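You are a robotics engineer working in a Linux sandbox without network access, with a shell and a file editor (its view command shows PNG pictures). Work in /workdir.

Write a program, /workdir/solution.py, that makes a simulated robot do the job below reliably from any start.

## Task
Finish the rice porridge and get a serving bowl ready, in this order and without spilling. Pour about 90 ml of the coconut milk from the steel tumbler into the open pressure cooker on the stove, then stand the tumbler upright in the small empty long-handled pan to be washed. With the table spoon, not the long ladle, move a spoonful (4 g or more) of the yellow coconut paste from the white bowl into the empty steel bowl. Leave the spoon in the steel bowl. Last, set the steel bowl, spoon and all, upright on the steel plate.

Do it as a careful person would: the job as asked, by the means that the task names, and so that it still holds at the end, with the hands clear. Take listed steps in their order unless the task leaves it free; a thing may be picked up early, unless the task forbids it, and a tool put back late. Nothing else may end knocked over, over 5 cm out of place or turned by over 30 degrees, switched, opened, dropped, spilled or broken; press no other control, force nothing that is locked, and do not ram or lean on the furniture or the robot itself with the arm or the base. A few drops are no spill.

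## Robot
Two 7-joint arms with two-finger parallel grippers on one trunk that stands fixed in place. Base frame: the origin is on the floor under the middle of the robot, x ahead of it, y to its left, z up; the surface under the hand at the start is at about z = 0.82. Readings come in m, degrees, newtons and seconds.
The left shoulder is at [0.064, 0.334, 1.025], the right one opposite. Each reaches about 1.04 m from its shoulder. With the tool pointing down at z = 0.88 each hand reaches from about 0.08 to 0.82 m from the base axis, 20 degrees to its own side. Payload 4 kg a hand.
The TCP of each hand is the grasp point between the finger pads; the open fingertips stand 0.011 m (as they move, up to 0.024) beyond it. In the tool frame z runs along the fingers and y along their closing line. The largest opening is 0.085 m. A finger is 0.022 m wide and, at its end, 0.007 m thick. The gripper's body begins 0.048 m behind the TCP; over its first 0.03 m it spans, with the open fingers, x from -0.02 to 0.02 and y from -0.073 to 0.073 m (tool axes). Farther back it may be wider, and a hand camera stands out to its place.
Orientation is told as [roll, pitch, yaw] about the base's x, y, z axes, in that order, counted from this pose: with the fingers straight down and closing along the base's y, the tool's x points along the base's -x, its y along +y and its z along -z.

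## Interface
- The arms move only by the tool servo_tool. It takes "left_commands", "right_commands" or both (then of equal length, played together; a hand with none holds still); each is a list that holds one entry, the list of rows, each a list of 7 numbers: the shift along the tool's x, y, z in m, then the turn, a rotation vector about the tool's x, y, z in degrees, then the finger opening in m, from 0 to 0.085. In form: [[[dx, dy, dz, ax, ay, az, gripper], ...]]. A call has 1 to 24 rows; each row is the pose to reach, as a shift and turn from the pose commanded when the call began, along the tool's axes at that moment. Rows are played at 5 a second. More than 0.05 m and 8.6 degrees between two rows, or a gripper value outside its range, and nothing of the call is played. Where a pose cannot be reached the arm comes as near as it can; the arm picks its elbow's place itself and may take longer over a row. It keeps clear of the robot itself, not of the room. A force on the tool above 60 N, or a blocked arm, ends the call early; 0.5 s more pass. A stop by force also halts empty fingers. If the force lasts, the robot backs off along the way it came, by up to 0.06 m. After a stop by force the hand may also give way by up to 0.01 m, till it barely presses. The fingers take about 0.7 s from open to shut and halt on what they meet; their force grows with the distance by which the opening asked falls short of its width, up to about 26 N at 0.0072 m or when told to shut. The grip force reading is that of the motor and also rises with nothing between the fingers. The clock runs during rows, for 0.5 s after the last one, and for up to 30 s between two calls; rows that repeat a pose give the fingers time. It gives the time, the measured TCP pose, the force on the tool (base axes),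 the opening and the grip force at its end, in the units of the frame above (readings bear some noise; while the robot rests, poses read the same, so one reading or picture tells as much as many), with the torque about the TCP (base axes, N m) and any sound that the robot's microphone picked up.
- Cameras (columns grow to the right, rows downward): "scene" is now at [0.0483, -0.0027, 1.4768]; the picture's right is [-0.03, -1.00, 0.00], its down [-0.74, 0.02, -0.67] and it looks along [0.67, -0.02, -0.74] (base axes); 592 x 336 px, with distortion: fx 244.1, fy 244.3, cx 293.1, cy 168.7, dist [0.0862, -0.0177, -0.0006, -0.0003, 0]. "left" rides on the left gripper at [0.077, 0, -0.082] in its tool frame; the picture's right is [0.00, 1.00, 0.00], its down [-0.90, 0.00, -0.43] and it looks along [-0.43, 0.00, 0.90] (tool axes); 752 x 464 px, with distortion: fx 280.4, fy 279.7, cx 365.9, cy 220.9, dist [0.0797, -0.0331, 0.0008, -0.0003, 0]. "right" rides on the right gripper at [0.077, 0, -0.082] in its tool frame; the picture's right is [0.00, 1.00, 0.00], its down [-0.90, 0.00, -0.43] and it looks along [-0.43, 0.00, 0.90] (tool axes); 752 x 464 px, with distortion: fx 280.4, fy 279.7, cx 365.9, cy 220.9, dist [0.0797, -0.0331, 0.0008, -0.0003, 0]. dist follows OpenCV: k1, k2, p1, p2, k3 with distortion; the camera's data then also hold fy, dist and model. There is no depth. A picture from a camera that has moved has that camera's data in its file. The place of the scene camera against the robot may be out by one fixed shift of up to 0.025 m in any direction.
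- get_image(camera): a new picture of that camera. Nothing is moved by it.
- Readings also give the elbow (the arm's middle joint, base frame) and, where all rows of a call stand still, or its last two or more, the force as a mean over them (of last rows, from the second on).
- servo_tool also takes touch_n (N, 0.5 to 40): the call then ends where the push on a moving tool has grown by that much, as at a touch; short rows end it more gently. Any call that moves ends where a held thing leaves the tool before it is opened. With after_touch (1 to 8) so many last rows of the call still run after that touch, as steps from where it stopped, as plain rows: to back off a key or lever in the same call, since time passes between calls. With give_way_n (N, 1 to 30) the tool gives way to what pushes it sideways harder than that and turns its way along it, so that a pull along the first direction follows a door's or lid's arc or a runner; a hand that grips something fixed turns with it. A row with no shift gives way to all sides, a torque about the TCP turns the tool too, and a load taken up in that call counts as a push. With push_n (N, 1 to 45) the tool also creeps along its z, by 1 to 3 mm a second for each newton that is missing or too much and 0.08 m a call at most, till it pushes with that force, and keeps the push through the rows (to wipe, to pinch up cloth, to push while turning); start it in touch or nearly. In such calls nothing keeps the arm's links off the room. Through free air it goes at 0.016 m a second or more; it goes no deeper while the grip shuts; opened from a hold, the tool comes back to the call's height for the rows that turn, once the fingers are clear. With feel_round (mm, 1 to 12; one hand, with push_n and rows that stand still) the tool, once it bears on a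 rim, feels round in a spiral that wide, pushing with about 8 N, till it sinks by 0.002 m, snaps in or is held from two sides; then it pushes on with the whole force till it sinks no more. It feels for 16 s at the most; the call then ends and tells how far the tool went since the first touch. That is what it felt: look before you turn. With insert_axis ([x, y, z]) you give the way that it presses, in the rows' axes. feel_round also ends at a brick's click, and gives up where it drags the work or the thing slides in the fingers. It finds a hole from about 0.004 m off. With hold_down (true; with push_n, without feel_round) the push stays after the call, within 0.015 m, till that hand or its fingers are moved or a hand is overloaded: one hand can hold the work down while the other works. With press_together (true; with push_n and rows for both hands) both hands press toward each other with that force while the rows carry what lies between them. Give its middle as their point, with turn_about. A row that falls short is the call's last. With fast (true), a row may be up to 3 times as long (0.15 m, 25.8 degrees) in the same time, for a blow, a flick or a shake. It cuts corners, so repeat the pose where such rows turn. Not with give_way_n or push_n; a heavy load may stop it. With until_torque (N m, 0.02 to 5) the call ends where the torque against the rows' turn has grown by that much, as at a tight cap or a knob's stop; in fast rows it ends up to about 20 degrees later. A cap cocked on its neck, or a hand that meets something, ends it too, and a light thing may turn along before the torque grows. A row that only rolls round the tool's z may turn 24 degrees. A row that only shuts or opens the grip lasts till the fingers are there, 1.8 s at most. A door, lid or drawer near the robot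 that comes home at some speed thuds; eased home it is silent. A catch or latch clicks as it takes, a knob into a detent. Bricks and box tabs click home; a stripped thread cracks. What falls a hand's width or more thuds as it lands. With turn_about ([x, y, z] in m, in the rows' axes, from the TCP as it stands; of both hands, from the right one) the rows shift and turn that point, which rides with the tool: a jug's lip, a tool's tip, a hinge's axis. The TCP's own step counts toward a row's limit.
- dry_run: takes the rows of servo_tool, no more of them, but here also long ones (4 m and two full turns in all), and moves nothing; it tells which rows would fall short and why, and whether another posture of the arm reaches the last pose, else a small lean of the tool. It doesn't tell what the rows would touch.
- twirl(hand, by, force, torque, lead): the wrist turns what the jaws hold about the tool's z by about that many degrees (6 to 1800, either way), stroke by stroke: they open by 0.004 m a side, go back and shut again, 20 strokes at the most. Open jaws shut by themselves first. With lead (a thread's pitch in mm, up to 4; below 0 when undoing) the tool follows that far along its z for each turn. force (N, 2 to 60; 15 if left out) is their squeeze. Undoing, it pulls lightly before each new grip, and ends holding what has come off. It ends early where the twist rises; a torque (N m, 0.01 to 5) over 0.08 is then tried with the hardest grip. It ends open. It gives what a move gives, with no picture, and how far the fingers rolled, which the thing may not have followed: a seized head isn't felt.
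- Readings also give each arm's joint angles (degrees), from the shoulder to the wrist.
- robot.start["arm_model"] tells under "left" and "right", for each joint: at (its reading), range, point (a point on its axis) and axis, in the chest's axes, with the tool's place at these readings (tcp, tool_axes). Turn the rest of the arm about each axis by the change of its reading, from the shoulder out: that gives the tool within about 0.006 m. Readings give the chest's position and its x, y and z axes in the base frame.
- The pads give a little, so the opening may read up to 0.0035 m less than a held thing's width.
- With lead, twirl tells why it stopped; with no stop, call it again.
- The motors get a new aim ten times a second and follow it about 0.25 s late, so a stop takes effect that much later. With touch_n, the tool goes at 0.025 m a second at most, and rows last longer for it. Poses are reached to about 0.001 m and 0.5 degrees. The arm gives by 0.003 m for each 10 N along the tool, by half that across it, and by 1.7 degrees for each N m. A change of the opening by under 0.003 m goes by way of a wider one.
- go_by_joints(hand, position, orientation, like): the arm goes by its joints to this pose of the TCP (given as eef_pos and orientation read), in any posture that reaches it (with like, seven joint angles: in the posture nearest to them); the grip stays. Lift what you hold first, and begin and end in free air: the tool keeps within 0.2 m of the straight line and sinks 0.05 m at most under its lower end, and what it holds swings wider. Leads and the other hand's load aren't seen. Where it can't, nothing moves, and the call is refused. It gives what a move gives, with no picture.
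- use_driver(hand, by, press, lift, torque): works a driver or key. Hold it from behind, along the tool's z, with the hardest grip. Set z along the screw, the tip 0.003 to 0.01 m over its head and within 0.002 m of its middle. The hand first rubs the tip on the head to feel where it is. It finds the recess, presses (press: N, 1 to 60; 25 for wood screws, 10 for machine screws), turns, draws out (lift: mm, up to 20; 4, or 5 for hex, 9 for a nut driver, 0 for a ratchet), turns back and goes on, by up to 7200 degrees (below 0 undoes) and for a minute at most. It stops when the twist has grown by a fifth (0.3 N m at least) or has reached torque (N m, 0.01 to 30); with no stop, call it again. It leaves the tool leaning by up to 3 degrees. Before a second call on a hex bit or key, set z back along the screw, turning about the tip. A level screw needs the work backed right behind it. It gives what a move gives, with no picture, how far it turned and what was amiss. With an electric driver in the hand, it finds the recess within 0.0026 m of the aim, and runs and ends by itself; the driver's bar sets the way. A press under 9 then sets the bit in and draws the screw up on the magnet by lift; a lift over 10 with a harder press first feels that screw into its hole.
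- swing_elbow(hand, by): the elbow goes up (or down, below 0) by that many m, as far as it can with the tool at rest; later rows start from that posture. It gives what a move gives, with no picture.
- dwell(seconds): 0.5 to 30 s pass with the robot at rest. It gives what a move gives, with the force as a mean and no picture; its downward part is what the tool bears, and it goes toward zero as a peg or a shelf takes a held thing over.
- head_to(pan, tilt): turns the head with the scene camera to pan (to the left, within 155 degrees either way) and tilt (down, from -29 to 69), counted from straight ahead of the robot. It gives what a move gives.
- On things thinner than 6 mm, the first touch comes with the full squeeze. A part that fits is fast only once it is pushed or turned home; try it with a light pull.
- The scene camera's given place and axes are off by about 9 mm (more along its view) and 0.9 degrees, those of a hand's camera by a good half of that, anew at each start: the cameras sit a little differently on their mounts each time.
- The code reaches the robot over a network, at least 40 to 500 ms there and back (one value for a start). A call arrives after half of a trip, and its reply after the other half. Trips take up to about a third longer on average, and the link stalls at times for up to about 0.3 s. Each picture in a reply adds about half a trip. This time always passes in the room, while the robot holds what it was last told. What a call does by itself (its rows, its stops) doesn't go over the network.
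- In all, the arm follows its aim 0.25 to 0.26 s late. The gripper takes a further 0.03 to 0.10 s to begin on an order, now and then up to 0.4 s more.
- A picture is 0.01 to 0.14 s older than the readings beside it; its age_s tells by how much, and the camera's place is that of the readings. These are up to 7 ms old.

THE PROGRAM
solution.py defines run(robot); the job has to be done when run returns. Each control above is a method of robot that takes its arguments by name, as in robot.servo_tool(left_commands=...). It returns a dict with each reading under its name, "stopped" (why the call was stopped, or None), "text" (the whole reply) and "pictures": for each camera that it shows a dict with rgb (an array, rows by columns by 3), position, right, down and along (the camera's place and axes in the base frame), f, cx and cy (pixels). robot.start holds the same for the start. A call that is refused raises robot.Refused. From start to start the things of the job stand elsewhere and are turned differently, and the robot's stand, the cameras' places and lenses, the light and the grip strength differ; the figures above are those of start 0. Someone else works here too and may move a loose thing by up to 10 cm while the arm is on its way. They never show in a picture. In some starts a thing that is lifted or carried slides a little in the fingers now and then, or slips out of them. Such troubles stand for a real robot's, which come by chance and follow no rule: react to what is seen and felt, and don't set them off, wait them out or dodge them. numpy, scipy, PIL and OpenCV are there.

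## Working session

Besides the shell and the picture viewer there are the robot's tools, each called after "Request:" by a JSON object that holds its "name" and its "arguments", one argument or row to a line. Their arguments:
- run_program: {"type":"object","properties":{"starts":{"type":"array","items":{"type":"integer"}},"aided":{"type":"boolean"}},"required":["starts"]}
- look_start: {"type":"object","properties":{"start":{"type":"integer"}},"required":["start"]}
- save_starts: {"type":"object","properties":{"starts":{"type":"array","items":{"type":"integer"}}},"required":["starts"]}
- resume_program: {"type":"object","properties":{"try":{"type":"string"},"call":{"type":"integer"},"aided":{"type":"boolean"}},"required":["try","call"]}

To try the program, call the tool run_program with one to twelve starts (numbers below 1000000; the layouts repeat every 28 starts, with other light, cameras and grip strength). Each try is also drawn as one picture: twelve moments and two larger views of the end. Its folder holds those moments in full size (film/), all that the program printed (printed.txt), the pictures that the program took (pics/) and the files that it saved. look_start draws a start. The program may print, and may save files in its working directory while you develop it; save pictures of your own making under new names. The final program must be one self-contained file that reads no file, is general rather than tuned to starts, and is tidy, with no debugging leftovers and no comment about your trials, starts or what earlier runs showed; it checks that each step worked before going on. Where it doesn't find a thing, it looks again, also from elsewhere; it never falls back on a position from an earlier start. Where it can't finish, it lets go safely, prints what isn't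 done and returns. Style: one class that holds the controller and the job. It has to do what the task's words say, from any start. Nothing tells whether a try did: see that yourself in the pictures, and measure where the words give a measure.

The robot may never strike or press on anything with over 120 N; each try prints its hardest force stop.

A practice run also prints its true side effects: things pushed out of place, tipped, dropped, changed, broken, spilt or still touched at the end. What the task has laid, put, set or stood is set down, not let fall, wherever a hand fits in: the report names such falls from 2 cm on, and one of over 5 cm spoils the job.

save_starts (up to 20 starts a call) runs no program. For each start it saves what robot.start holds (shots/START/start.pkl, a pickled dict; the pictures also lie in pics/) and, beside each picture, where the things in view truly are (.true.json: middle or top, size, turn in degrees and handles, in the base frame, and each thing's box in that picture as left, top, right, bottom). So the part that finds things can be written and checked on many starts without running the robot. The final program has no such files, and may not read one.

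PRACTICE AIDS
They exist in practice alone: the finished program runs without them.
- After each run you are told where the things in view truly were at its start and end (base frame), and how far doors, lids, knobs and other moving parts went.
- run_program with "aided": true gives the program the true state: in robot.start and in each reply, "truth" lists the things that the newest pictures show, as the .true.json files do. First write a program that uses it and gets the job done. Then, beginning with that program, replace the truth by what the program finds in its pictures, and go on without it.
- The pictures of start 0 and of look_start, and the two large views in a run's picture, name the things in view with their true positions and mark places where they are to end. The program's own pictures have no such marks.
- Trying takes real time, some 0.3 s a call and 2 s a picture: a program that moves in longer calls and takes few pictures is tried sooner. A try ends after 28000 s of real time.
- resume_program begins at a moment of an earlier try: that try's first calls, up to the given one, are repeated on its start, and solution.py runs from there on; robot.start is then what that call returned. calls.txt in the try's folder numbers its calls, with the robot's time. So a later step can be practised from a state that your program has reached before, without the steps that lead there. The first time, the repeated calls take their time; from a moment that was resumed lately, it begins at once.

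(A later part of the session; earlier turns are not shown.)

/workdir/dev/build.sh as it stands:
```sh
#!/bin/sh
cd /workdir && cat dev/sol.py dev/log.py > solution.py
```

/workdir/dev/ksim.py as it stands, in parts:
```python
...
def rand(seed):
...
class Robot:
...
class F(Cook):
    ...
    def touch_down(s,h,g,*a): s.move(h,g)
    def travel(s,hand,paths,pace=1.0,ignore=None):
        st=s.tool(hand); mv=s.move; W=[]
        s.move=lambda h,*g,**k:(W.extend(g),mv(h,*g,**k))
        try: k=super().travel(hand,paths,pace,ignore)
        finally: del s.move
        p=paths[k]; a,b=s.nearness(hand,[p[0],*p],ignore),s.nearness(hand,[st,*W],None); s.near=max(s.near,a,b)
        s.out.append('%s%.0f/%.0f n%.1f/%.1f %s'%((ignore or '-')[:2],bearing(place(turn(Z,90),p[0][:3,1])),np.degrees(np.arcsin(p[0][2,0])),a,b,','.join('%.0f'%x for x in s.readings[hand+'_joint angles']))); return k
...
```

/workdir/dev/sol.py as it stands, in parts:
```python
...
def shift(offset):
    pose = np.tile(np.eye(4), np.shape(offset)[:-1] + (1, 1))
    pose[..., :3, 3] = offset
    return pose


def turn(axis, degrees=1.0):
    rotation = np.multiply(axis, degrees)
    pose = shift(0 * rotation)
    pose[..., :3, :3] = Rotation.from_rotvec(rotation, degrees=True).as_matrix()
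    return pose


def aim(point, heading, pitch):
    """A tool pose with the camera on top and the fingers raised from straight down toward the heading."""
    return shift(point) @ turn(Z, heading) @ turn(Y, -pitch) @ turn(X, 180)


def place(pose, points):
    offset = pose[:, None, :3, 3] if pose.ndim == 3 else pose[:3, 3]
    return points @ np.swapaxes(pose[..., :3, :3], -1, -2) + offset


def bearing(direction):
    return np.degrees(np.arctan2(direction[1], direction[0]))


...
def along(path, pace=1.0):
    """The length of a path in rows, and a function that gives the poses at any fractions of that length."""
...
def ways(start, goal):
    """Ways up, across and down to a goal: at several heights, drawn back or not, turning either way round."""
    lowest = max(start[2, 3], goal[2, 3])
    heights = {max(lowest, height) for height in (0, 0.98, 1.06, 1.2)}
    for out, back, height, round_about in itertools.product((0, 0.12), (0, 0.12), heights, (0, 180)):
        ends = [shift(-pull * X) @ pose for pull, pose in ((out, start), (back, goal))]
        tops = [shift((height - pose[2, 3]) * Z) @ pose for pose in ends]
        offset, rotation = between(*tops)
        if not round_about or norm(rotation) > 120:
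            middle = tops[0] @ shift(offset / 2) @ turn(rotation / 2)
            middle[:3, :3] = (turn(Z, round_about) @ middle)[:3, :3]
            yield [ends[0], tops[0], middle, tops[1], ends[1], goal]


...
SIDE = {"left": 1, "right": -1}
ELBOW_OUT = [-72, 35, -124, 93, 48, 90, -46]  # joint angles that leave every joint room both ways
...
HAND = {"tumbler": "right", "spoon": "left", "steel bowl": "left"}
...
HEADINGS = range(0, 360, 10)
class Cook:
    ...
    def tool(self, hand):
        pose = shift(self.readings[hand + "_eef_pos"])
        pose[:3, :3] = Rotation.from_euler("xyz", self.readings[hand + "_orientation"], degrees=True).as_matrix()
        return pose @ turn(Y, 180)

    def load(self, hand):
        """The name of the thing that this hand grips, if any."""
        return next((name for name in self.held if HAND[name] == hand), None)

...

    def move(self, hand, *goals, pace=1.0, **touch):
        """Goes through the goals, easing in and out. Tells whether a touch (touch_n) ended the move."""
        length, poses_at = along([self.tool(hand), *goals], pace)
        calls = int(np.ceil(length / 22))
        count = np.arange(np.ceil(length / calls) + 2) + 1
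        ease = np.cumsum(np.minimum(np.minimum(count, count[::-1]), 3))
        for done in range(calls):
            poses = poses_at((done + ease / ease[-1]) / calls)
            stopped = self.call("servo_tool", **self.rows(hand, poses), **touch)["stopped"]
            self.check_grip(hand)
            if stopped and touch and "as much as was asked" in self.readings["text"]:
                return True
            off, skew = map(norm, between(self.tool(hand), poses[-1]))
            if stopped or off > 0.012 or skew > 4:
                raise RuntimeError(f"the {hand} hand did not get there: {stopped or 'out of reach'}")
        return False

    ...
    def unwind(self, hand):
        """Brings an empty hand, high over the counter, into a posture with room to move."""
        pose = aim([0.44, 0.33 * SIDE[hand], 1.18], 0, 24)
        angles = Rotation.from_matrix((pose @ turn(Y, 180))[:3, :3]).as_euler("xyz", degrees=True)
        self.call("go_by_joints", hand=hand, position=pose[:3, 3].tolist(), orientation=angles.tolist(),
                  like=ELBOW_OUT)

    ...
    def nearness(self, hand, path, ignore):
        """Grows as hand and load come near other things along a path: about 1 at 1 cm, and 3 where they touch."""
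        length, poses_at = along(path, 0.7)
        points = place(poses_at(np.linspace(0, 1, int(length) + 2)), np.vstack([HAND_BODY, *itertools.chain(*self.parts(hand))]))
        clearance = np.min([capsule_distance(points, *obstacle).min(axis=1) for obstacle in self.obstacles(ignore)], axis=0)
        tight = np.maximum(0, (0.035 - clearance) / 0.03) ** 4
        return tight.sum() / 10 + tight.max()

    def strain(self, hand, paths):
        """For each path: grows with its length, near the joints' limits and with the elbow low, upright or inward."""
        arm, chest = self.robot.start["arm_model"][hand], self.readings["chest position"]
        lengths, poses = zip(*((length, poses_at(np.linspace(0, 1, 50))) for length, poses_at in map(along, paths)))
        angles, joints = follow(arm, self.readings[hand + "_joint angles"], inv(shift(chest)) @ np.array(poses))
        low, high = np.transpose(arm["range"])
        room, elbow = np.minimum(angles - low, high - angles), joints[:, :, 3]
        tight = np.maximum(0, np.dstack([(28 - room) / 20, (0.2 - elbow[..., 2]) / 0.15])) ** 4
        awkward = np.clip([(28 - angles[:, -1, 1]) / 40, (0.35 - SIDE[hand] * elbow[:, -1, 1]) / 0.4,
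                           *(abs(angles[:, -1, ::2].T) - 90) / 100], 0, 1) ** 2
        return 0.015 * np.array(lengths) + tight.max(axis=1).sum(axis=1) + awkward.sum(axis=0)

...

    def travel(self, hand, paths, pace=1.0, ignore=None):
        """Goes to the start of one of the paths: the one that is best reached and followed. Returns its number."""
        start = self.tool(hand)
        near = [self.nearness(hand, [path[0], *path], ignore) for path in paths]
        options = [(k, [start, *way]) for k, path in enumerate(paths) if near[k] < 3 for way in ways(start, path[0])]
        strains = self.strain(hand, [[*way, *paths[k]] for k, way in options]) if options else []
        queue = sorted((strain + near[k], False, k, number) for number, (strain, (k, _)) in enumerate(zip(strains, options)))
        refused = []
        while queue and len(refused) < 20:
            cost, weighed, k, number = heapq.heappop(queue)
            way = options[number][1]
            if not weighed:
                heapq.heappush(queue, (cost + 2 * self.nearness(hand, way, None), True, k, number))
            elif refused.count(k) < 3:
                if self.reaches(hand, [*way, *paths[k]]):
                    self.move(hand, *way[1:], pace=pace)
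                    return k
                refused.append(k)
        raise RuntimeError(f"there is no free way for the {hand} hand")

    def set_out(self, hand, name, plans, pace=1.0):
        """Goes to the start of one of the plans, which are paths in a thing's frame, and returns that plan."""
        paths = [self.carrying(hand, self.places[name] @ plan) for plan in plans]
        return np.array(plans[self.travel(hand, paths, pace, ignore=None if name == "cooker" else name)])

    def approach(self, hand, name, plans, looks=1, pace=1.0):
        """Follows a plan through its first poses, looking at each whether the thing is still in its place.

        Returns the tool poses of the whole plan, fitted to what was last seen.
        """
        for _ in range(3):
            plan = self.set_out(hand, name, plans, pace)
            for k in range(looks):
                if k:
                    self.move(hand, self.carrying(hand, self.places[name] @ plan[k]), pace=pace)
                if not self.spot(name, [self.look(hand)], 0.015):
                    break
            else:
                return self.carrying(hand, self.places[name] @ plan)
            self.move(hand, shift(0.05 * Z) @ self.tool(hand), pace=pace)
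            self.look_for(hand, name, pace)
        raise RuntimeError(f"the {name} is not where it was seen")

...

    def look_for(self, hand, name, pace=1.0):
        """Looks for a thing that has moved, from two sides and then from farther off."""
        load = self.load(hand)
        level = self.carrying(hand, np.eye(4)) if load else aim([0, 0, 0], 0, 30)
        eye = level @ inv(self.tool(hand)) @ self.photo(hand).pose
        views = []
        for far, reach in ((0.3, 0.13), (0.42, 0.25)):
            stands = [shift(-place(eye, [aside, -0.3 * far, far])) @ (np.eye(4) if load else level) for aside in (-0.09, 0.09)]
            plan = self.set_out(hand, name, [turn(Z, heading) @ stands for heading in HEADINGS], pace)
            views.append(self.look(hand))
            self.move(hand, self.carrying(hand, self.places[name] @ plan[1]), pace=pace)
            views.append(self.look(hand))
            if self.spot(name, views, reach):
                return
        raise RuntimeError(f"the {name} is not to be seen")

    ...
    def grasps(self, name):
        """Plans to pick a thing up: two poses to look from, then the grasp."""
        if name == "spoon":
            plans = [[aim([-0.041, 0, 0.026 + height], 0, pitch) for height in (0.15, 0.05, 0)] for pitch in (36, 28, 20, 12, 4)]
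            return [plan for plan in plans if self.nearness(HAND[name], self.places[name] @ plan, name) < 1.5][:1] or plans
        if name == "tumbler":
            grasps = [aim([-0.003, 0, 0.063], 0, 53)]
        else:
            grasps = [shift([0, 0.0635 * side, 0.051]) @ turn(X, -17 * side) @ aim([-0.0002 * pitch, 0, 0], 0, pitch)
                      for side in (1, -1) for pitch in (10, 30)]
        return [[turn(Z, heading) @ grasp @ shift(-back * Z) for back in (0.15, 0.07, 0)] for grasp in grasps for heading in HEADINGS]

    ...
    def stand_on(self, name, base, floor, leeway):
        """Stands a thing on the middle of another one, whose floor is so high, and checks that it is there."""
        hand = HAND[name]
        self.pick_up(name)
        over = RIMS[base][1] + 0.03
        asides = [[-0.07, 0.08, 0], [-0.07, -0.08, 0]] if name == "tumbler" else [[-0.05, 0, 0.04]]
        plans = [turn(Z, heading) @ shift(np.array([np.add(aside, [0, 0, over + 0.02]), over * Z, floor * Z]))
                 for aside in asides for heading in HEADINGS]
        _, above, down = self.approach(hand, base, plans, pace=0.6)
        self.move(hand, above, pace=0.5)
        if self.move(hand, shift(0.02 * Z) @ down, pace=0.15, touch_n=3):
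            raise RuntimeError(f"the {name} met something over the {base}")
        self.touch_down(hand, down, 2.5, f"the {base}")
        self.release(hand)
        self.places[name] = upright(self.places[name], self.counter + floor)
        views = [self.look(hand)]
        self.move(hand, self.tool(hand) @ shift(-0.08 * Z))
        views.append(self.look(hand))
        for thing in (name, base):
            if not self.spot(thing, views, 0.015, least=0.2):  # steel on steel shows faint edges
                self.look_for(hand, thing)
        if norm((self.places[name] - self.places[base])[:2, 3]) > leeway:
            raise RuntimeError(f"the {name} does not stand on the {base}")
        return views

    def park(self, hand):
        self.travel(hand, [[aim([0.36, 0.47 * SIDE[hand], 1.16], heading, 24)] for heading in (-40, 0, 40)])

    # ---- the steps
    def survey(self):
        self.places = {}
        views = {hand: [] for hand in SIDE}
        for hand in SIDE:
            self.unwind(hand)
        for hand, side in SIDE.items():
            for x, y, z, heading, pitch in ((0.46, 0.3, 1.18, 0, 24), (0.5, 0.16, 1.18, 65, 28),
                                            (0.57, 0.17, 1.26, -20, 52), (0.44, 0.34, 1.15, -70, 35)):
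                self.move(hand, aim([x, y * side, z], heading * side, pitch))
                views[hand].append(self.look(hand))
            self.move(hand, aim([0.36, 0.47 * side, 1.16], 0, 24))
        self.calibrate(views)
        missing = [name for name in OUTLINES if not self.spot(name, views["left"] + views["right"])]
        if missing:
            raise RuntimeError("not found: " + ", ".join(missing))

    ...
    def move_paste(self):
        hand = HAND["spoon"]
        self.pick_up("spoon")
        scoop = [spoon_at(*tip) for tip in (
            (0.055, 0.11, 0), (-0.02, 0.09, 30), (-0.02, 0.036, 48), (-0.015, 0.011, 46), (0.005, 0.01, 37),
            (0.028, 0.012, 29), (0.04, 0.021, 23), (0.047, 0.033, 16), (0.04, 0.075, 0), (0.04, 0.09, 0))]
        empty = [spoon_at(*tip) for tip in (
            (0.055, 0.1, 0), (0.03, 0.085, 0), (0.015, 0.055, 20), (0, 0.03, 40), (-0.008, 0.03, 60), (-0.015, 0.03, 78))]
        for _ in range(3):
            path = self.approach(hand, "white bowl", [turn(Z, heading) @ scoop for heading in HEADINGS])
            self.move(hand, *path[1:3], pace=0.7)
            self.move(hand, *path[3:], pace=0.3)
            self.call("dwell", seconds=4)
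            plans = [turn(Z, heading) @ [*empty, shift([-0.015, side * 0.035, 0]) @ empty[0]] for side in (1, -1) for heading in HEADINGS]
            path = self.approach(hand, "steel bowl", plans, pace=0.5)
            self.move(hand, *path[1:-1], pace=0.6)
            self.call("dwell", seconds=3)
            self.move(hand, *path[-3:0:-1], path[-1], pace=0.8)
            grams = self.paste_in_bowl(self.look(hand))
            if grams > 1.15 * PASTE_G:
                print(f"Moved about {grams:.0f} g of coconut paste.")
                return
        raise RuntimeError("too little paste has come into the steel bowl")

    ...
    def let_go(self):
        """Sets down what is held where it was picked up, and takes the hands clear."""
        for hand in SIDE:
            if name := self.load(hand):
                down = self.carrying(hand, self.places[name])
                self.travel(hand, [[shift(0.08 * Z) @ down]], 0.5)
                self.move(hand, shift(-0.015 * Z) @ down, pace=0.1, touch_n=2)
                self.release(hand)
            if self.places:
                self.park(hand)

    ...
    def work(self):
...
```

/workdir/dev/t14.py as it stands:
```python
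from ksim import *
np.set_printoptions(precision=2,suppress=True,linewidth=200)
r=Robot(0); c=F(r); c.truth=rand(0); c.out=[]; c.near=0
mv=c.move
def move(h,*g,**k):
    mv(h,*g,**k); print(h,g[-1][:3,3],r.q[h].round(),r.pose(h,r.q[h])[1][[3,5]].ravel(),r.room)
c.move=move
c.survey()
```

View /workdir/start0/pics/000_scene.png

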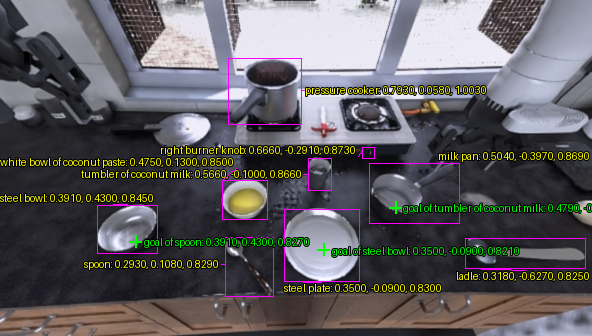

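```bash
cd /workdir && python3 - <<'E'
import re
s=open('dev/sol.py').read()
s=re.sub(r'ELBOW_OUT = .*\n','EASY_POSTURE = [-35, 30, 0, 50, 0, 90, 0]  # joint angles that leave every joint room both ways\n',s)
s=s.replace('''        """Brings an empty hand, high over the counter, into a posture with room to move."""
        pose = aim([0.44, 0.33 * SIDE[hand], 1.18], 0, 24)''','''        """Takes an empty hand from high over the counter to the side, into a posture with room to move."""
        pose = aim([0.53, 0.65 * SIDE[hand], 1.12], 35 * SIDE[hand], 10)''')
s=s.replace('''orientation=angles.tolist(),
                  like=ELBOW_OUT)''','''orientation=angles.tolist(), like=EASY_POSTURE)''')
s=s.replace('''        self.travel(hand, [[aim([0.36, 0.47 * SIDE[hand], 1.16], heading, 24)] for heading in (-40, 0, 40)])
''','''        self.travel(hand, [[aim([0.5, 0.42 * SIDE[hand], 1.12], heading, 20)] for heading in HEADINGS[::3]])
        self.unwind(hand)
''')
s=s.replace('''            self.move(hand, aim([0.36, 0.47 * side, 1.16], 0, 24))
        self.calibrate''','''            self.unwind(hand)
        self.calibrate''')
open('dev/sol.py','w').write(s)
E
OMP_NUM_THREADS=1 python3 dev/t14.py
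(OMP_NUM_THREADS=1 python3 dev/ksim.py 0 10 > out/k0.txt & OMP_NUM_THREADS=1 python3 dev/ksim.py 10 20 > out/k1.txt; wait); cat out/k0.txt out/k1.txt | cut -d'#' -f1; head -2 out/k0.txt | cut -d'#' -f2 | tr '|' '\n'
```

```text
left [0.46 0.3  1.18] [-16.  -5. -19.  91.  -0.  70.  -4.] [0.02 0.33 1.44 0.33 0.3  1.46] 34.13837887155755
left [0.5  0.16 1.18] [  22.   27.  -31.   57.   41.  109. -107.] [0.24 0.26 1.4  0.44 0.03 1.45] 7.84730707007013
left [0.57 0.17 1.26] [-13.  -3. -26.  92. -10.  40.  11.] [0.04 0.33 1.44 0.34 0.25 1.45] 7.84730707007013
left [0.44 0.34 1.15] [-27.   7.   3.  90. -35.  90. 102.] [0.1  0.36 1.44 0.38 0.51 1.4 ] 7.84730707007013
right [ 0.46 -0.3   1.18] [-16.  -5. -19.  91.  -0.  70.  -4.] [ 0.02 -0.33  1.44  0.33 -0.3   1.46] 7.84730707007013
right [ 0.5  -0.16  1.18] [  22.   27.  -31.   57.   41.  109. -107.] [ 0.24 -0.26  1.4   0.44 -0.03  1.45] 7.84730707007013
right [ 0.57 -0.17  1.26] [-13.  -3. -26.  91. -10.  40.  11.] [ 0.04 -0.33  1.44  0.34 -0.25  1.45] 7.84730707007013
right [ 0.44 -0.34  1.15] [-27.   7.   2.  90. -35.  90. 102.] [ 0.1  -0.36  1.44  0.38 -0.51  1.4 ] 7.84730707007013
0 elbow 1.23 q2 -60 room 8 no 0 near 0.7 10s  
1 elbow 1.24 q2 -5 room 8 no 80 near 0.1 15s Trouble: there is no free way for the right hand. Trouble: there is no free way for the right hand. FAIL 
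2 elbow 1.25 q2 -5 room 8 no 0 near 0.7 11s  
3 elbow 1.20 q2 -5 room 4 no 42 near 0.7 8s Trouble: there is no free way for the right hand. Trouble: there is no free way for the left hand. FAIL 
4 elbow 1.17 q2 -52 room 8 no 0 near 0.7 10s  
5 elbow 1.25 q2 -5 room 6 no 0 near 0.7 11s  
6 elbow 1.23 q2 -5 room 8 no 80 near 0.0 14s Trouble: there is no free way for the right hand. Trouble: there is no free way for the right hand. FAIL 
7 elbow 1.17 q2 -69 room 4 no 0 near 0.7 11s  
8 elbow 1.21 q2 -5 room 3 no 13 near 1.5 11s  
9 elbow 1.29 q2 -5 room 8 no 12 near 0.7 4s Trouble: there is no free way for the left hand. Trouble: there is no free way for the left hand. FAIL 
10 elbow 1.27 q2 -5 room 8 no 0 near 0.7 11s  
11 elbow 1.12 q2 -6 room 8 no 0 near 0.7 11s  
12 elbow 1.18 q2 -5 room 4 no 11 near 0.7 14s  
13 elbow 1.16 q2 -5 room 4 no 0 near 0.7 11s  
14 elbow 1.25 q2 -5 room 8 no 0 near 0.7 11s  
15 elbow 1.26 q2 -8 room 8 no 12 near 0.9 4s Trouble: there is no free way for the left hand. Trouble: there is no free way for the left hand. FAIL 
16 elbow 1.25 q2 -5 room 4 no 0 near 0.7 12s  
17 elbow 1.25 q2 -5 room 8 no 0 near 0.7 11s  
18 elbow 1.26 q2 -5 room 8 no 0 near 0.7 11s  
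19 elbow 1.24 q2 -9 room 8 no 12 near 0.7 5s Trouble: there is no free way for the left hand. Trouble: there is no free way for the left hand. FAIL 
 tu80/53 n0.0/0.0 -41,40,-37,99,-38,55,115 
 -67/53 n0.7/0.0 -1,46,-25,42,-27,64,60 
 pa-58/53 n0.1/0.0 50,30,7,100,51,73,-127 
 --90/20 n0.0/0.0 18,18,23,76,13,86,-87 
 sp42/36 n0.0/0.0 -50,-48,-87,107,-14,69,-76 
 wh-70/36 n0.0/0.0 24,19,41,123,-61,58,126 
 st-50/36 n0.0/0.1 -25,24,49,122,-49,75,152 
 st-50/36 n0.0/0.0 -25,24,49,122,-49,75,152 
 st-50/10 n0.1/0.0 -5,37,54,76,-34,100,106 
 pl-0/10 n0.0/0.0 20,12,-42,114,13,38,-70 
 --90/20 n0.0/0.0 -34,24,-16,66,-12,97,108
 tu30/53 n0.1/0.0 -40,42,-71,124,-49,-26,82 
 -90/20 n0.0/0.0 6,17,6,76,18,87,-91 
 --0/53 n0.0/0.0 -3,46,-53,101,-70,-55,71 
 --60/20 n0.0/0.0 -48,23,-72,84,-138,-87,96
```

```bash
cd /workdir && for s in 1 3 6 9 15 19; do grep -h "^$s " out/k0.txt out/k1.txt | cut -d'#' -f2 | cut -c1-330; done; cat > dev/t15.py <<'E'
from ksim import *
np.set_printoptions(precision=2,suppress=True,linewidth=200)
seed=int(sys.argv[1])
r=Robot(seed); c=F(r); c.truth=rand(seed); c.out=[]; c.near=0
re=c.reaches; N=[0]
def reaches(h,path):
    ok=re(h,path)
    if not ok and N[0]<int(sys.argv[2]):
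        N[0]+=1
        q=r.q[h]; print('NO',h,q.round(), 'end heading',bearing(place(turn(Z,90),path[-1][:3,1])).round())
        for k,G in enumerate(along(path)[1](np.linspace(0,1,25)[1:])):
            q,e=r.A[h].ik(G[:3,3],G[:3,:3],q,n=30)
            if k%3==2 or e>.003: print('    ',k,G[:3,3],q.round(),'%.3f'%e)
            if e>.003: break
    return ok
c.reaches=reaches
c.work()
print({k:(v[:3,3],bearing(v[:3,0]).round()) for k,v in c.truth.items()})
E
OMP_NUM_THREADS=1 python3 dev/t15.py 1 3;OMP_NUM_THREADS=1 python3 dev/t15.py 9 2
```

```text
 tu30/53 n0.1/0.0 -40,42,-71,124,-49,-26,82 | -90/20 n0.0/0.0 6,17,6,76,18,87,-91 | --0/53 n0.0/0.0 -3,46,-53,101,-70,-55,71 | --60/20 n0.0/0.0 -48,23,-72,84,-138,-87,96
 tu80/53 n0.0/0.0 -33,44,-40,93,-35,49,106 | -47/53 n0.7/0.0 7,50,-13,31,-21,56,40 | pa-67/53 n0.1/0.0 65,37,53,103,31,53,-105 | --90/20 n0.0/0.0 35,21,50,77,4,85,-78 | -90/20 n0.0/0.0 6,17,6,75,18,87,-91 | --90/20 n0.0/0.0 6,17,6,75,18,88,-91
 tu40/53 n0.0/0.0 -34,43,-71,122,-50,-22,86 | -90/20 n0.0/0.0 6,17,6,75,18,87,-91 | --0/53 n0.0/0.0 11,48,-52,96,-75,-62,69 | --60/20 n0.0/0.0 -51,34,-90,84,-126,-97,86
 tu80/53 n0.0/0.0 -37,32,-36,112,-49,49,122 | -57/53 n0.7/0.0 4,47,-16,38,-28,59,52 | pa-50/53 n0.1/0.0 53,24,7,111,56,68,-129 | --90/20 n0.0/0.0 15,18,19,76,14,86,-88 | -90/20 n0.0/0.0 6,17,6,76,18,87,-91 | --90/20 n0.0/0.0 6,17,6,76,18,87,-91
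 tu-0/53 n0.0/0.0 3,28,-50,126,106,55,-130 | -47/53 n0.7/0.9 -17,58,-85,52,51,54,12 | pa-68/53 n0.1/0.0 7,30,-37,108,65,86,-140 | --90/20 n0.0/0.0 -23,22,-38,74,33,93,-103 | -90/20 n0.0/0.0 6,17,6,76,18,87,-91 | --90/20 n0.0/0.0 6,17,6,76,18,87,-91
 tu-20/53 n0.0/0.0 30,41,-51,106,84,87,-136 | -47/53 n0.7/0.0 -17,60,-91,52,58,56,9 | pa-50/53 n0.1/0.0 6,29,-50,116,72,86,-141 | --90/20 n0.0/0.0 -29,24,-50,74,37,96,-107 | -90/20 n0.0/0.0 6,17,6,75,18,87,-91 | --90/20 n0.0/0.0 6,17,6,75,18,87,-91
NO right [-23.  54. -60. 106. -50. -27.  88.] end heading 55.0
     2 [ 0.58 -0.11  0.93] [-27.  51. -70. 127. -43. -43.  74.] 0.000
     5 [ 0.58 -0.11  1.05] [-34.  24. -68. 117. -81. -15.  98.] 0.000
     8 [ 0.6  -0.1   1.16] [ -44.   28.  -89.  101. -122.  -32.  142.] 0.000
     11 [ 0.72 -0.08  1.16] [ -26.   46.  -82.   77. -120.  -42.  162.] 0.000
     14 [ 0.84 -0.08  1.16] [ -10.   72. -119.   51.  -77.  -70.  170.] 0.028
NO right [-23.  54. -60. 106. -50. -27.  88.] end heading 55.0
     2 [ 0.58 -0.11  0.93] [-27.  51. -70. 127. -43. -43.  74.] 0.000
     5 [ 0.58 -0.11  1.05] [-34.  24. -68. 117. -81. -15.  98.] 0.000
     8 [ 0.6  -0.1   1.16] [ -44.   28.  -89.  101. -122.  -32.  142.] 0.000
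     11 [ 0.72 -0.09  1.16] [ -27.   44.  -80.   78. -119.  -41.  158.] 0.000
     14 [ 0.84 -0.08  1.16] [ -10.   72. -120.   52.  -75.  -71.  169.] 0.031
NO right [-23.  54. -60. 106. -50. -27.  88.] end heading 55.0
     2 [ 0.7  -0.11  1.03] [-17.  34. -47. 100. -99. -10. 122.] 0.000
     5 [ 0.7  -0.11  1.13] [ -28.   36.  -71.   88. -121.  -31.  149.] 0.000
     8 [ 0.74 -0.1   1.2 ] [ -24.   41.  -77.   70. -126.  -45.  163.] 0.000
     11 [ 0.84 -0.08  1.2 ] [  -8.   70. -123.   47.  -75.  -74.  171.] 0.031
Trouble: there is no free way for the right hand.
Trouble: there is no free way for the right hand.
Trouble: there is no free way for the right hand.
Trouble: there is no free way for the right hand.
Not done: pour the coconut milk into the cooker; stand the tumbler in the pan; move a spoonful of paste into the steel bowl; leave the spoon in the steel bowl; set the steel bowl on the plate.
{'tumbler': (array([ 0.7 , -0.1 ,  0.82]), np.float64(0.0)), 'cooker': (array([ 0.95, -0.  ,  0.82]), np.float64(157.0)), 'pan': (array([ 0.68, -0.35,  0.82]), np.float64(-172.0)), 'spoon': (array([0.38, 0.14, 0.82]), np.float64(-47.0)), 'white bowl': (array([0.58, 0.12, 0.82]), np.float64(0.0)), 'steel bowl': (array([0.39, 0.35, 0.82]), np.float64(0.0)), 'plate': (array([ 0.46, -0.09,  0.82]), np.float64(0.0))}
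Poured 90 ml of coconut milk.
NO left [-34.  29.  -0.  56.   0.  86.  -1.] end heading 106.0
     2 [0.48 0.53 1.12] [-18.  12.   1.  82.  10.  75. -31.] 0.000
     5 [0.43 0.4  1.12] [ -0.   4.  -6.  92.  21.  80. -71.] 0.000
     8 [0.38 0.28 1.12] [  17.    8.  -17.   91.   25.   95. -110.] 0.000
     11 [0.33 0.15 1.12] [  35.   19.  -22.   79.   22.  110. -145.] 0.000
     13 [0.3  0.07 1.12] [  84.   31.   48.   70.    0.  114. -135.] 0.010
NO left [-34.  29.  -0.  56.   0.  86.  -1.] end heading 106.0
     2 [0.51 0.54 1.12] [-19.  16.   2.  76.   8.  77. -28.] 0.000
     5 [0.48 0.43 1.12] [ -1.  10.  -1.  84.  19.  79. -62.] 0.000
     8 [0.46 0.31 1.12] [ 16.  13.  -6.  83.  25.  90. -95.] 0.000
     11 [0.44 0.2  1.12] [  31.   22.   -8.   72.   25.  104. -122.] 0.000
     14 [0.41 0.09 1.12] [  67.   36.   41.   57.    4.  113. -124.] 0.015
Trouble: there is no free way for the left hand.
Trouble: there is no free way for the left hand.
Trouble: there is no free way for the left hand.
Trouble: there is no free way for the left hand.
Not done: move a spoonful of paste into the steel bowl; leave the spoon in the steel bowl; set the steel bowl on the plate.
{'tumbler': (array([ 0.51, -0.05,  0.82]), np.float64(0.0)), 'cooker': (array([0.9 , 0.05, 0.82]), np.float64(157.0)), 'pan': (array([ 0.59, -0.23,  0.82]), np.float64(-90.0)), 'spoon': (array([0.39, 0.06, 0.82]), np.float64(106.0)), 'white bowl': (array([0.47, 0.26, 0.82]), np.float64(0.0)), 'steel bowl': (array([0.46, 0.49, 0.82]), np.float64(0.0)), 'plate': (array([ 0.38, -0.28,  0.82]), np.float64(0.0))}
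```

```bash
cd /workdir && python3 - <<'E'
import pickle,numpy as np
L=pickle.load(open('out/layouts.pkl','rb'))
print([(s,L[s]['spoon']['yaw'],L[s]['spoon']['centre'][:2]) for s in range(20)])
E
```

```text
[(0, 42.0, [0.293, 0.108]), (1, -47.0, [0.384, 0.145]), (2, -79.0, [0.411, 0.099]), (3, -34.0, [0.414, 0.123]), (4, 87.0, [0.336, 0.264]), (5, 110.0, [0.398, 0.228]), (6, 92.0, [0.376, 0.294]), (7, 70.0, [0.319, 0.033]), (8, 23.0, [0.499, 0.102]), (9, 106.0, [0.386, 0.061]), (10, 80.0, [0.35, 0.249]), (11, -110.0, [0.352, 0.257]), (12, -150.0, [0.397, 0.313]), (13, -105.0, [0.322, 0.162]), (14, -99.0, [0.373, 0.051]), (15, -32.0, [0.353, 0.068]), (16, 86.0, [0.387, 0.114]), (17, -105.0, [0.411, 0.373]), (18, -96.0, [0.369, 0.032]), (19, 126.0, [0.352, 0.09])]
```

```bash
cd /workdir && python3 - <<'E'
import re
s=open('dev/sol.py').read()
def rep(a,b,n=1):
    global s
    assert s.count(a)>=1,a
    s=s.replace(a,b)
rep('''    lowest = max(start[2, 3], goal[2, 3])
    heights = {max(lowest, height) for height in (0, 0.98, 1.06, 1.2)}
    for out, back, height, round_about in itertools.product((0, 0.12), (0, 0.12), heights, (0, 180)):
        ends = [shift(-pull * X) @ pose for pull, pose in ((out, start), (back, goal))]
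        tops = [shift((height - pose[2, 3]) * Z) @ pose for pose in ends]
''','''    lowest = min(start[2, 3], goal[2, 3])
    heights = {max(lowest, height) for height in (0, 0.98, 1.06, 1.14, 1.2)}
    for out, back, height, round_about in itertools.product((0, 0.12), (0, 0.12), heights, (0, 180)):
        ends = [shift(-pull * X) @ pose for pull, pose in ((out, start), (back, goal))]
        tops = [shift(max(0, height - pose[2, 3]) * Z) @ pose for pose in ends]
''')
rep('''        tight = np.maximum(0, np.dstack([(28 - room) / 20, (0.2 - elbow[..., 2]) / 0.15])) ** 4
''','''        tight = np.maximum(0, np.dstack([(28 - room) / 20, (0.2 - elbow[..., 2]) / 0.15, np.minimum(1.2, 1.2 - angles[..., 5] / 25)])) ** 4
''')
rep('''    def travel(self, hand, paths, pace=1.0, ignore=None):
        """Goes to the start of one of the paths: the one that is best reached and followed. Returns its number."""
        start = self.tool(hand)
        near = [self.nearness(hand, [path[0], *path], ignore) for path in paths]
''','''    def travel(self, hand, paths, ignore=None, ranked=False):
        """Goes to the start of the path that is best reached and followed, and returns its number.

        Of ranked paths, the earlier ones are preferred.
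        """
        start = self.tool(hand)
        near = [self.nearness(hand, [path[0], *path], ignore) + 0.3 * ranked * k for k, path in enumerate(paths)]
''')
rep('self.move(hand, *way[1:], pace=pace)','self.move(hand, *way[1:])')
rep('''    def set_out(self, hand, name, plans, pace=1.0):''','''    def set_out(self, hand, name, plans):''')
rep('''self.travel(hand, paths, pace, ignore=None if name == "cooker" else name)''','''self.travel(hand, paths, ignore=None if name == "cooker" else name, ranked=name == "spoon")''')
rep('looks=1, pace=1.0):','looks=1):')
rep('self.set_out(hand, name, plans, pace)','self.set_out(hand, name, plans)')
rep(', pace=pace)',')')
rep('self.look_for(hand, name, pace)','self.look_for(hand, name)')
rep('def look_for(self, hand, name, pace=1.0)','def look_for(self, hand, name)')
rep('for heading in HEADINGS], pace)','for heading in HEADINGS])')
rep('plans, pace=0.6)','plans)')
rep('plans, pace=0.5)','plans)')
rep('[[shift(0.08 * Z) @ down]], 0.5)','[[shift(0.08 * Z) @ down]])')
rep('''def move(self, hand, *goals, pace=1.0, **touch):''','''def move(self, hand, *goals, pace=None, **touch):''')
rep('''along([self.tool(hand), *goals], pace)''','''along([self.tool(hand), *goals], pace or (0.55 if self.load(hand) else 1))''')
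rep('''            plans = [[aim([-0.041, 0, 0.026 + height], 0, pitch) for height in (0.15, 0.05, 0)] for pitch in (36, 28, 20, 12, 4)]
            return [plan for plan in plans if self.nearness(HAND[name], self.places[name] @ plan, name) < 1.5][:1] or plans
''','''            return [[aim([-0.041, 0, 0.026 + height], 0, pitch) for height in (0.15, 0.05, 0)] for pitch in (36, 28, 20, 12, 4)]
''')
open('dev/sol.py','w').write(s)
k=open('dev/ksim.py').read()
k=k.replace('def travel(s,hand,paths,pace=1.0,ignore=None)','def travel(s,hand,paths,ignore=None,ranked=False)').replace('super().travel(hand,paths,pace,ignore)','super().travel(hand,paths,ignore,ranked)')
open('dev/ksim.py','w').write(k)
E
cat > dev/kk.sh <<'E'
#!/bin/sh
cd /workdir; m=$(( ($1+$2)/2 ))
OMP_NUM_THREADS=1 python3 dev/ksim.py $1 $m > out/k0.txt & OMP_NUM_THREADS=1 python3 dev/ksim.py $m $2 > out/k1.txt; wait
cat out/k0.txt out/k1.txt > out/k.txt
python3 - <<'P'
import re,numpy as np
L=[l.split('#')[0] for l in open('/workdir/out/k.txt')]
V=np.array([[float(x) for x in re.match(r'(\d+) elbow (\S+) q2 (\S+) room (\S+) no (\d+) near (\S+)',l).groups()] for l in L])
print(len(L),'fail',sum('FAIL' in l for l in L),'trouble',sum('Trouble' in l for l in L),'elbow<1.1',(V[:,1]<1.1).sum(),'q2<-20',(V[:,2]<-20).sum(),'room<6',(V[:,3]<6).sum(),'no>0',(V[:,4]>0).sum(),'near>1.5',(V[:,5]>1.5).sum())
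for l,v in zip(L,V):
    if 'Trouble' in l or v[1]<1.1 or v[4]>2 or v[5]>1.5: print(l[:110])
P
E
chmod +x dev/kk.sh; dev/kk.sh 0 60
```

```text
60 fail 1 trouble 1 elbow<1.1 0 q2<-20 1 room<6 14 no>0 4 near>1.5 3
3 elbow 1.20 q2 -5 room 4 no 14 near 0.7 17s  
8 elbow 1.21 q2 -7 room 3 no 14 near 0.7 14s  
12 elbow 1.18 q2 -5 room 4 no 15 near 0.7 17s  
20 elbow 1.22 q2 -7 room 4 no 0 near 2.5 14s  
37 elbow 1.21 q2 -5 room 3 no 12 near 0.7 16s  
47 elbow 1.23 q2 -5 room 8 no 0 near 5.8 18s  
51 elbow 1.17 q2 -5 room 8 no 0 near 0.7 5s Trouble: the right hand did not get there: out of reach. Trouble: 
56 elbow 1.24 q2 -5 room 3 no 0 near 2.5 16s  
```

```bash
cd /workdir && for s in 3 8 12 20 37 47 51 56; do grep -h "^$s " out/k.txt | cut -d'#' -f2 | sed -E 's/ (-?[0-9]+,){6}-?[0-9]+//g'; done; OMP_NUM_THREADS=1 python3 dev/t15.py 3 1 | cut -c1-400;  OMP_NUM_THREADS=1 python3 dev/t15.py 8 1 | head -8;  OMP_NUM_THREADS=1 python3 dev/t15.py 51 1 | cut -c1-500; grep -h "^51 " out/k.txt
```

```text
 tu80/53 n0.0/0.0 | -47/53 n0.7/0.0 | pa-67/53 n0.1/0.0 | --90/20 n0.0/0.0 | sp-34/12 n0.0/0.0 | wh-90/12 n0.0/0.0 | st-90/12 n0.0/0.1 | st-90/12 n0.0/0.0 | st-90/10 n0.1/0.0 | pl-160/10 n0.0/0.0 | --90/20 n0.0/0.0
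 tu80/53 n0.1/0.0 | -47/53 n0.7/0.1 | pa83/53 n0.7/0.0 | -90/20 n0.0/0.0 | sp23/36 n0.0/0.0 | wh40/36 n0.0/0.0 | st80/36 n0.0/0.1 | st80/36 n0.0/0.0 | st90/29 n0.1/0.0 | pl-60/29 n0.0/0.0 | --60/20 n0.0/0.0
 tu120/53 n0.0/0.0 | -47/53 n0.7/0.0 | pa-68/53 n0.1/0.0 | --90/20 n0.0/0.0 | sp-150/36 n0.0/0.0 | wh-110/36 n0.0/0.0 | st-50/36 n0.0/0.1 | st-50/36 n0.0/0.0 | st-40/10 n0.1/0.0 | pl-140/10 n0.0/0.0 | --90/20 n0.0/0.0
 tu-0/53 n0.0/0.0 | -47/53 n0.7/0.0 | pa-97/53 n2.5/0.0 | --90/20 n0.0/0.0 | sp-137/36 n0.0/0.0 | wh-110/36 n0.0/0.0 | st-70/36 n0.0/0.1 | st-70/36 n0.0/0.0 | st-70/10 n0.1/0.0 | pl-150/10 n0.0/0.0 | --90/20 n0.0/0.0
 tu80/53 n0.0/0.0 | -47/53 n0.7/0.0 | pa77/53 n0.1/0.0 | -90/20 n0.0/0.0 | sp-89/36 n0.0/0.0 | wh30/36 n0.2/0.0 | st80/36 n0.0/0.2 | st70/36 n0.0/0.0 | st60/10 n0.1/0.0 | pl-30/10 n0.0/0.0 | --60/20 n0.0/0.0
 tu70/53 n0.9/0.0 | -47/53 n0.7/5.8 | pa-62/53 n0.1/0.0 | --90/20 n0.0/0.0 | sp149/36 n1.0/0.0 | wh10/36 n0.0/0.0 | st80/36 n0.0/0.1 | st80/36 n0.0/0.0 | st70/10 n0.2/0.0 | pl-140/10 n0.0/0.0 | --90/20 n0.0/0.0
 tu90/53 n0.6/0.0 | -37/53 n0.7/0.0 | pa-105/53 n0.3/0.0 | -90/20 n0.0/0.0 | --90/20 n0.0/0.0
 tu-10/53 n0.2/0.0 | -37/53 n0.7/1.2 | pa-102/53 n2.5/0.0 | --90/20 n0.0/0.0 | sp-51/4 n0.0/0.0 | wh90/4 n0.0/0.0 | st110/4 n0.0/0.2 | st110/4 n0.0/0.0 | st110/10 n0.1/0.0 | pl-100/10 n0.0/0.0 | --90/20 n0.0/0.0
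NO right [-20.  52. -44.  91. -32.  33. 100.] end heading 55.0
     2 [ 0.49 -0.04  0.95] [-31.  44. -57. 114. -40.  21. 105.] 0.000
     5 [ 0.49 -0.04  1.1 ] [-33.  24. -55. 101. -39.  45.  89.] 0.000
     8 [ 0.53 -0.04  1.2 ] [-29.  19. -51.  86. -34.  54.  69.] 0.000
     11 [ 0.67 -0.03  1.2 ] [ -5.  23. -31.  75. -16.  37.  36.] 0.000
     14 [ 0.78 -0.03  1.16] [  6.  35. -20.  61.  -8.  35.  24.] 0.000
     17 [ 0.87 -0.03  1.16] [ 16.  49. -10.  32.   4.  48.  24.] 0.000
     20 [ 0.92 -0.01  1.15] [ 32.  62.  57.  15. -38.  54.  36.] 0.007
Poured 90 ml of coconut milk.
Moved about 8 g of coconut paste.
The job is done.
{'tumbler': (array([ 0.61, -0.04,  0.82]), np.float64(0.0)), 'cooker': (array([0.95, 0.05, 0.82]), np.float64(157.0)), 'pan': (array([ 0.64, -0.37,  0.82]), np.float64(-97.0)), 'spoon': (array([0.41, 0.12, 0.82]), np.float64(-34.0)), 'white bowl': (array([0.59, 0.15, 0.82]), np.float64(0.0)), 'steel bowl': (array([0.55, 0.42, 0.82]), np.float64(0.0)), 'plate': (array([ 0.41, -0.13,  0.82]), np.flo
NO right [  1.  60. -41.  68. -20.  33.  79.] end heading 55.0
     2 [0.55 0.12 0.93] [ -5.  52. -50.  95. -25.  15.  82.] 0.000
     5 [0.55 0.12 1.06] [ -2.  38. -46.  86. -26.  31.  71.] 0.000
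     8 [0.63 0.04 1.11] [ -2.  29. -34.  84. -27.  28.  56.] 0.000
     11 [ 0.72 -0.03  1.16] [ 10.  26. -13.  75. -19.  30.  31.] 0.000
     14 [ 0.84 -0.03  1.16] [ 11.  44.  -9.  43. -16.  44.  29.] 0.000
     17 [ 0.89 -0.02  1.16] [22. 52.  4. 26. -2. 50. 28.] 0.000
     20 [ 0.93 -0.01  1.15] [ 29.  64.  44.   6. -21.  56.  33.] 0.007
Poured 90 ml of coconut milk.
Trouble: the right hand did not get there: out of reach.
Trouble: there is no free way for the right hand.
Trouble: there is no free way for the right hand.
Trouble: there is no free way for the right hand.
Not done: stand the tumbler in the pan; move a spoonful of paste into the steel bowl; leave the spoon in the steel bowl; set the steel bowl on the plate.
{'cooker': (array([ 0.9 , -0.05,  0.82]), np.float64(157.0)), 'tumbler': (array([ 0.45, -0.01,  0.82]), np.float64(0.0)), 'pan': (array([ 0.6 , -0.37,  0.82]), np.float64(-155.0)), 'spoon': (array([0.39, 0.15, 0.82]), np.float64(-96.0)), 'white bowl': (array([0.55, 0.06, 0.82]), np.float64(0.0)), 'steel bowl': (array([0.4 , 0.35, 0.82]), np.float64(0.0)), 'plate': (array([ 0.45, -0.18,  0.82]), np.float64(0.0))}
51 elbow 1.17 q2 -5 room 8 no 0 near 0.7 5s Trouble: the right hand did not get there: out of reach. Trouble: there is no free way for the right hand. FAIL # tu90/53 n0.6/0.0 -37,34,-43,113,-43,49,121 | -37/53 n0.7/0.0 -2,33,-13,64,-28,40,45 | pa-105/53 n0.3/0.0 45,53,39,61,16,100,-117 | -90/20 n0.0/0.0 6,17,6,76,18,87,-91 | --90/20 n0.0/0.0 42,25,65,77,-4,85,-71
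```

```bash
cd /workdir && grep -h -A3 "left the tool" runs/01[12]*/log.txt | cut -c1-260; grep -h "TROUBLE" runs/011_start4/log.txt | cut -c1-200; sed -n '/move_paste/,$p' runs/011_start4/log.txt | cut -c1-170 | head -60
```

```text
312 stop stopped in row 9 (left hand): the held thing left the tool; the comman [[0.335, 0.2238, 0.9358], [-0.4, 0.9, -0.4], 0.0]
312 TROUBLE the spoon is not in the fingers call 86
312 == back_off call 86
315 == move_paste call 88
--
102 stop stopped in row 11 (right hand): the held thing left the tool; the comm [[0.7348, -0.0134, 1.0731], [0.2, -0.3, 0.3], 0.0001]
102 TROUBLE the tumbler is not in the fingers call 43 [(0.0856, [-17.2, -18.6, 13.7, 105.3, -4.4, 70.2, 22.2]), (0.0001, [13.2, 44.0, 11.9, 59.1, -63.3, 65.1, 87.2])]
102 == back_off call 43
103 == pour_milk call 44
312 TROUBLE the spoon is not in the fingers call 86
343 TROUBLE the spoon is not in the fingers call 108
370 TROUBLE the spoon is not to be seen call 131
400 TROUBLE the spoon is not to be seen call 153
290 == move_paste call 73
296 at spoon heading 88 risk 0.61 [-86.2, -42.1, -97.7, 104.2, -6.3, 76.1, -97.6]
297 pic 16 left call 78
   spot spoon 1 0.015 True 0.69 [0.336 0.265] 86 err [0.323 0.805] yaw 87
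301 pic 17 left call 81
   spot spoon 1 0.015 True 0.67 [0.337 0.266] 86 err [1.092 1.765] yaw 87
306 stop stopped in row 6 (left hand): the force on the tool changed by as much [[0.3354, 0.2241, 0.8459], [0.3, 0.3, 1.1], 0.0239]
312 stop stopped in row 9 (left hand): the held thing left the tool; the comman [[0.335, 0.2238, 0.9358], [-0.4, 0.9, -0.4], 0.0]
312 TROUBLE the spoon is not in the fingers call 86
312 == back_off call 86
315 == move_paste call 88
318 at spoon heading 86 risk 0.60 [-85.1, -39.4, -99.4, 105.1, -3.6, 74.8, -99.0]
319 pic 18 left call 93
   spot spoon 1 0.015 True 0.65 [0.326 0.252] 82 err [-4.517  1.656] yaw 86
324 pic 19 left call 96
   spot spoon 1 0.015 True 0.67 [0.333 0.251] 87 err [1.52  1.087] yaw 86
329 stop stopped in row 6 (left hand): the force on the tool changed by as much [[0.3309, 0.2098, 0.8457], [0.0, -0.8, 0.6], 0.0241]
335 pic 20 left call 103
   grip spoon [-3.434 -1.767  6.667] [ -0.   -10.75  -0.  ] w 0.0099  err [-0.252 -2.979  5.856] tilt 13/10
338 at white bowl heading 50 risk 0.05 [-107.4, -41.0, -128.6, 86.7, -6.7, 60.2, -77.4]
340 pic 21 left call 107
   grip spoon [-18.779   0.033  -6.21 ] [ 0.    13.625 -0.   ] w 0.0099  err [-12.505 -14.386  -0.313] tilt 17/13
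   spot white bowl 1 0.015 True 0.77 [0.543 0.132] 0 err [ 1.21 -0.6 ] yaw -137
343 TROUBLE the spoon is not in the fingers call 108
343 == back_off call 108
344 == move_paste call 109
348 at spoon heading 50 risk 0.48 [-95.3, -43.3, -123.9, 79.6, 1.2, 70.8, -88.4]
350 pic 22 left call 114
   spot spoon 1 0.015 False 0.20 [0.476 0.077] 25 err [-15.586 -10.758] yaw 25
354 pic 23 left call 117
356 at spoon heading 20 risk 0.03 [-85.0, -35.0, -131.0, 83.9, 3.4, 62.5, -74.7]
358 pic 24 left call 121
362 pic 25 left call 124
   spot spoon 2 0.13 False 0.27 [0.371 0.007] -175 err [-120.586  -80.758] yaw 25
365 at spoon heading -10 risk 0.00 [-48.9, -0.5, -121.3, 99.5, 28.1, 67.4, -70.3]
367 pic 26 left call 128
370 pic 27 left call 131
   spot spoon 4 0.25 False 0.35 [ 0.296 -0.11 ] -90 err [-195.586 -198.258] yaw 25
370 TROUBLE the spoon is not to be seen call 131
370 == back_off call 131
370 == move_paste call 131
377 at spoon heading 50 risk 0.48 [-94.0, -45.6, -119.5, 78.7, -2.4, 71.7, -84.8]
379 pic 28 left call 136
   spot spoon 1 0.015 False 0.19 [0.469 0.075] 50 err [-23.086 -13.258] yaw 25
382 pic 29 left call 139
385 at spoon heading 20 risk 0.03 [-82.8, -36.4, -126.5, 84.2, 0.1, 61.8, -72.0]
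387 pic 30 left call 143
391 pic 31 left call 146
   spot spoon 2 0.13 False 0.27 [0.374 0.007] -175 err [-118.086  -80.758] yaw 25
395 at spoon heading -10 risk 0.00 [-41.4, -2.0, -112.0, 99.3, 26.2, 66.7, -68.4]
396 pic 32 left call 150
400 pic 33 left call 153
   spot spoon 4 0.25 False 0.35 [ 0.291 -0.08 ] 85 err [-200.586 -168.258] yaw 25
400 TROUBLE the spoon is not to be seen call 153
400 == back_off call 153
400 == let_go call 153
```

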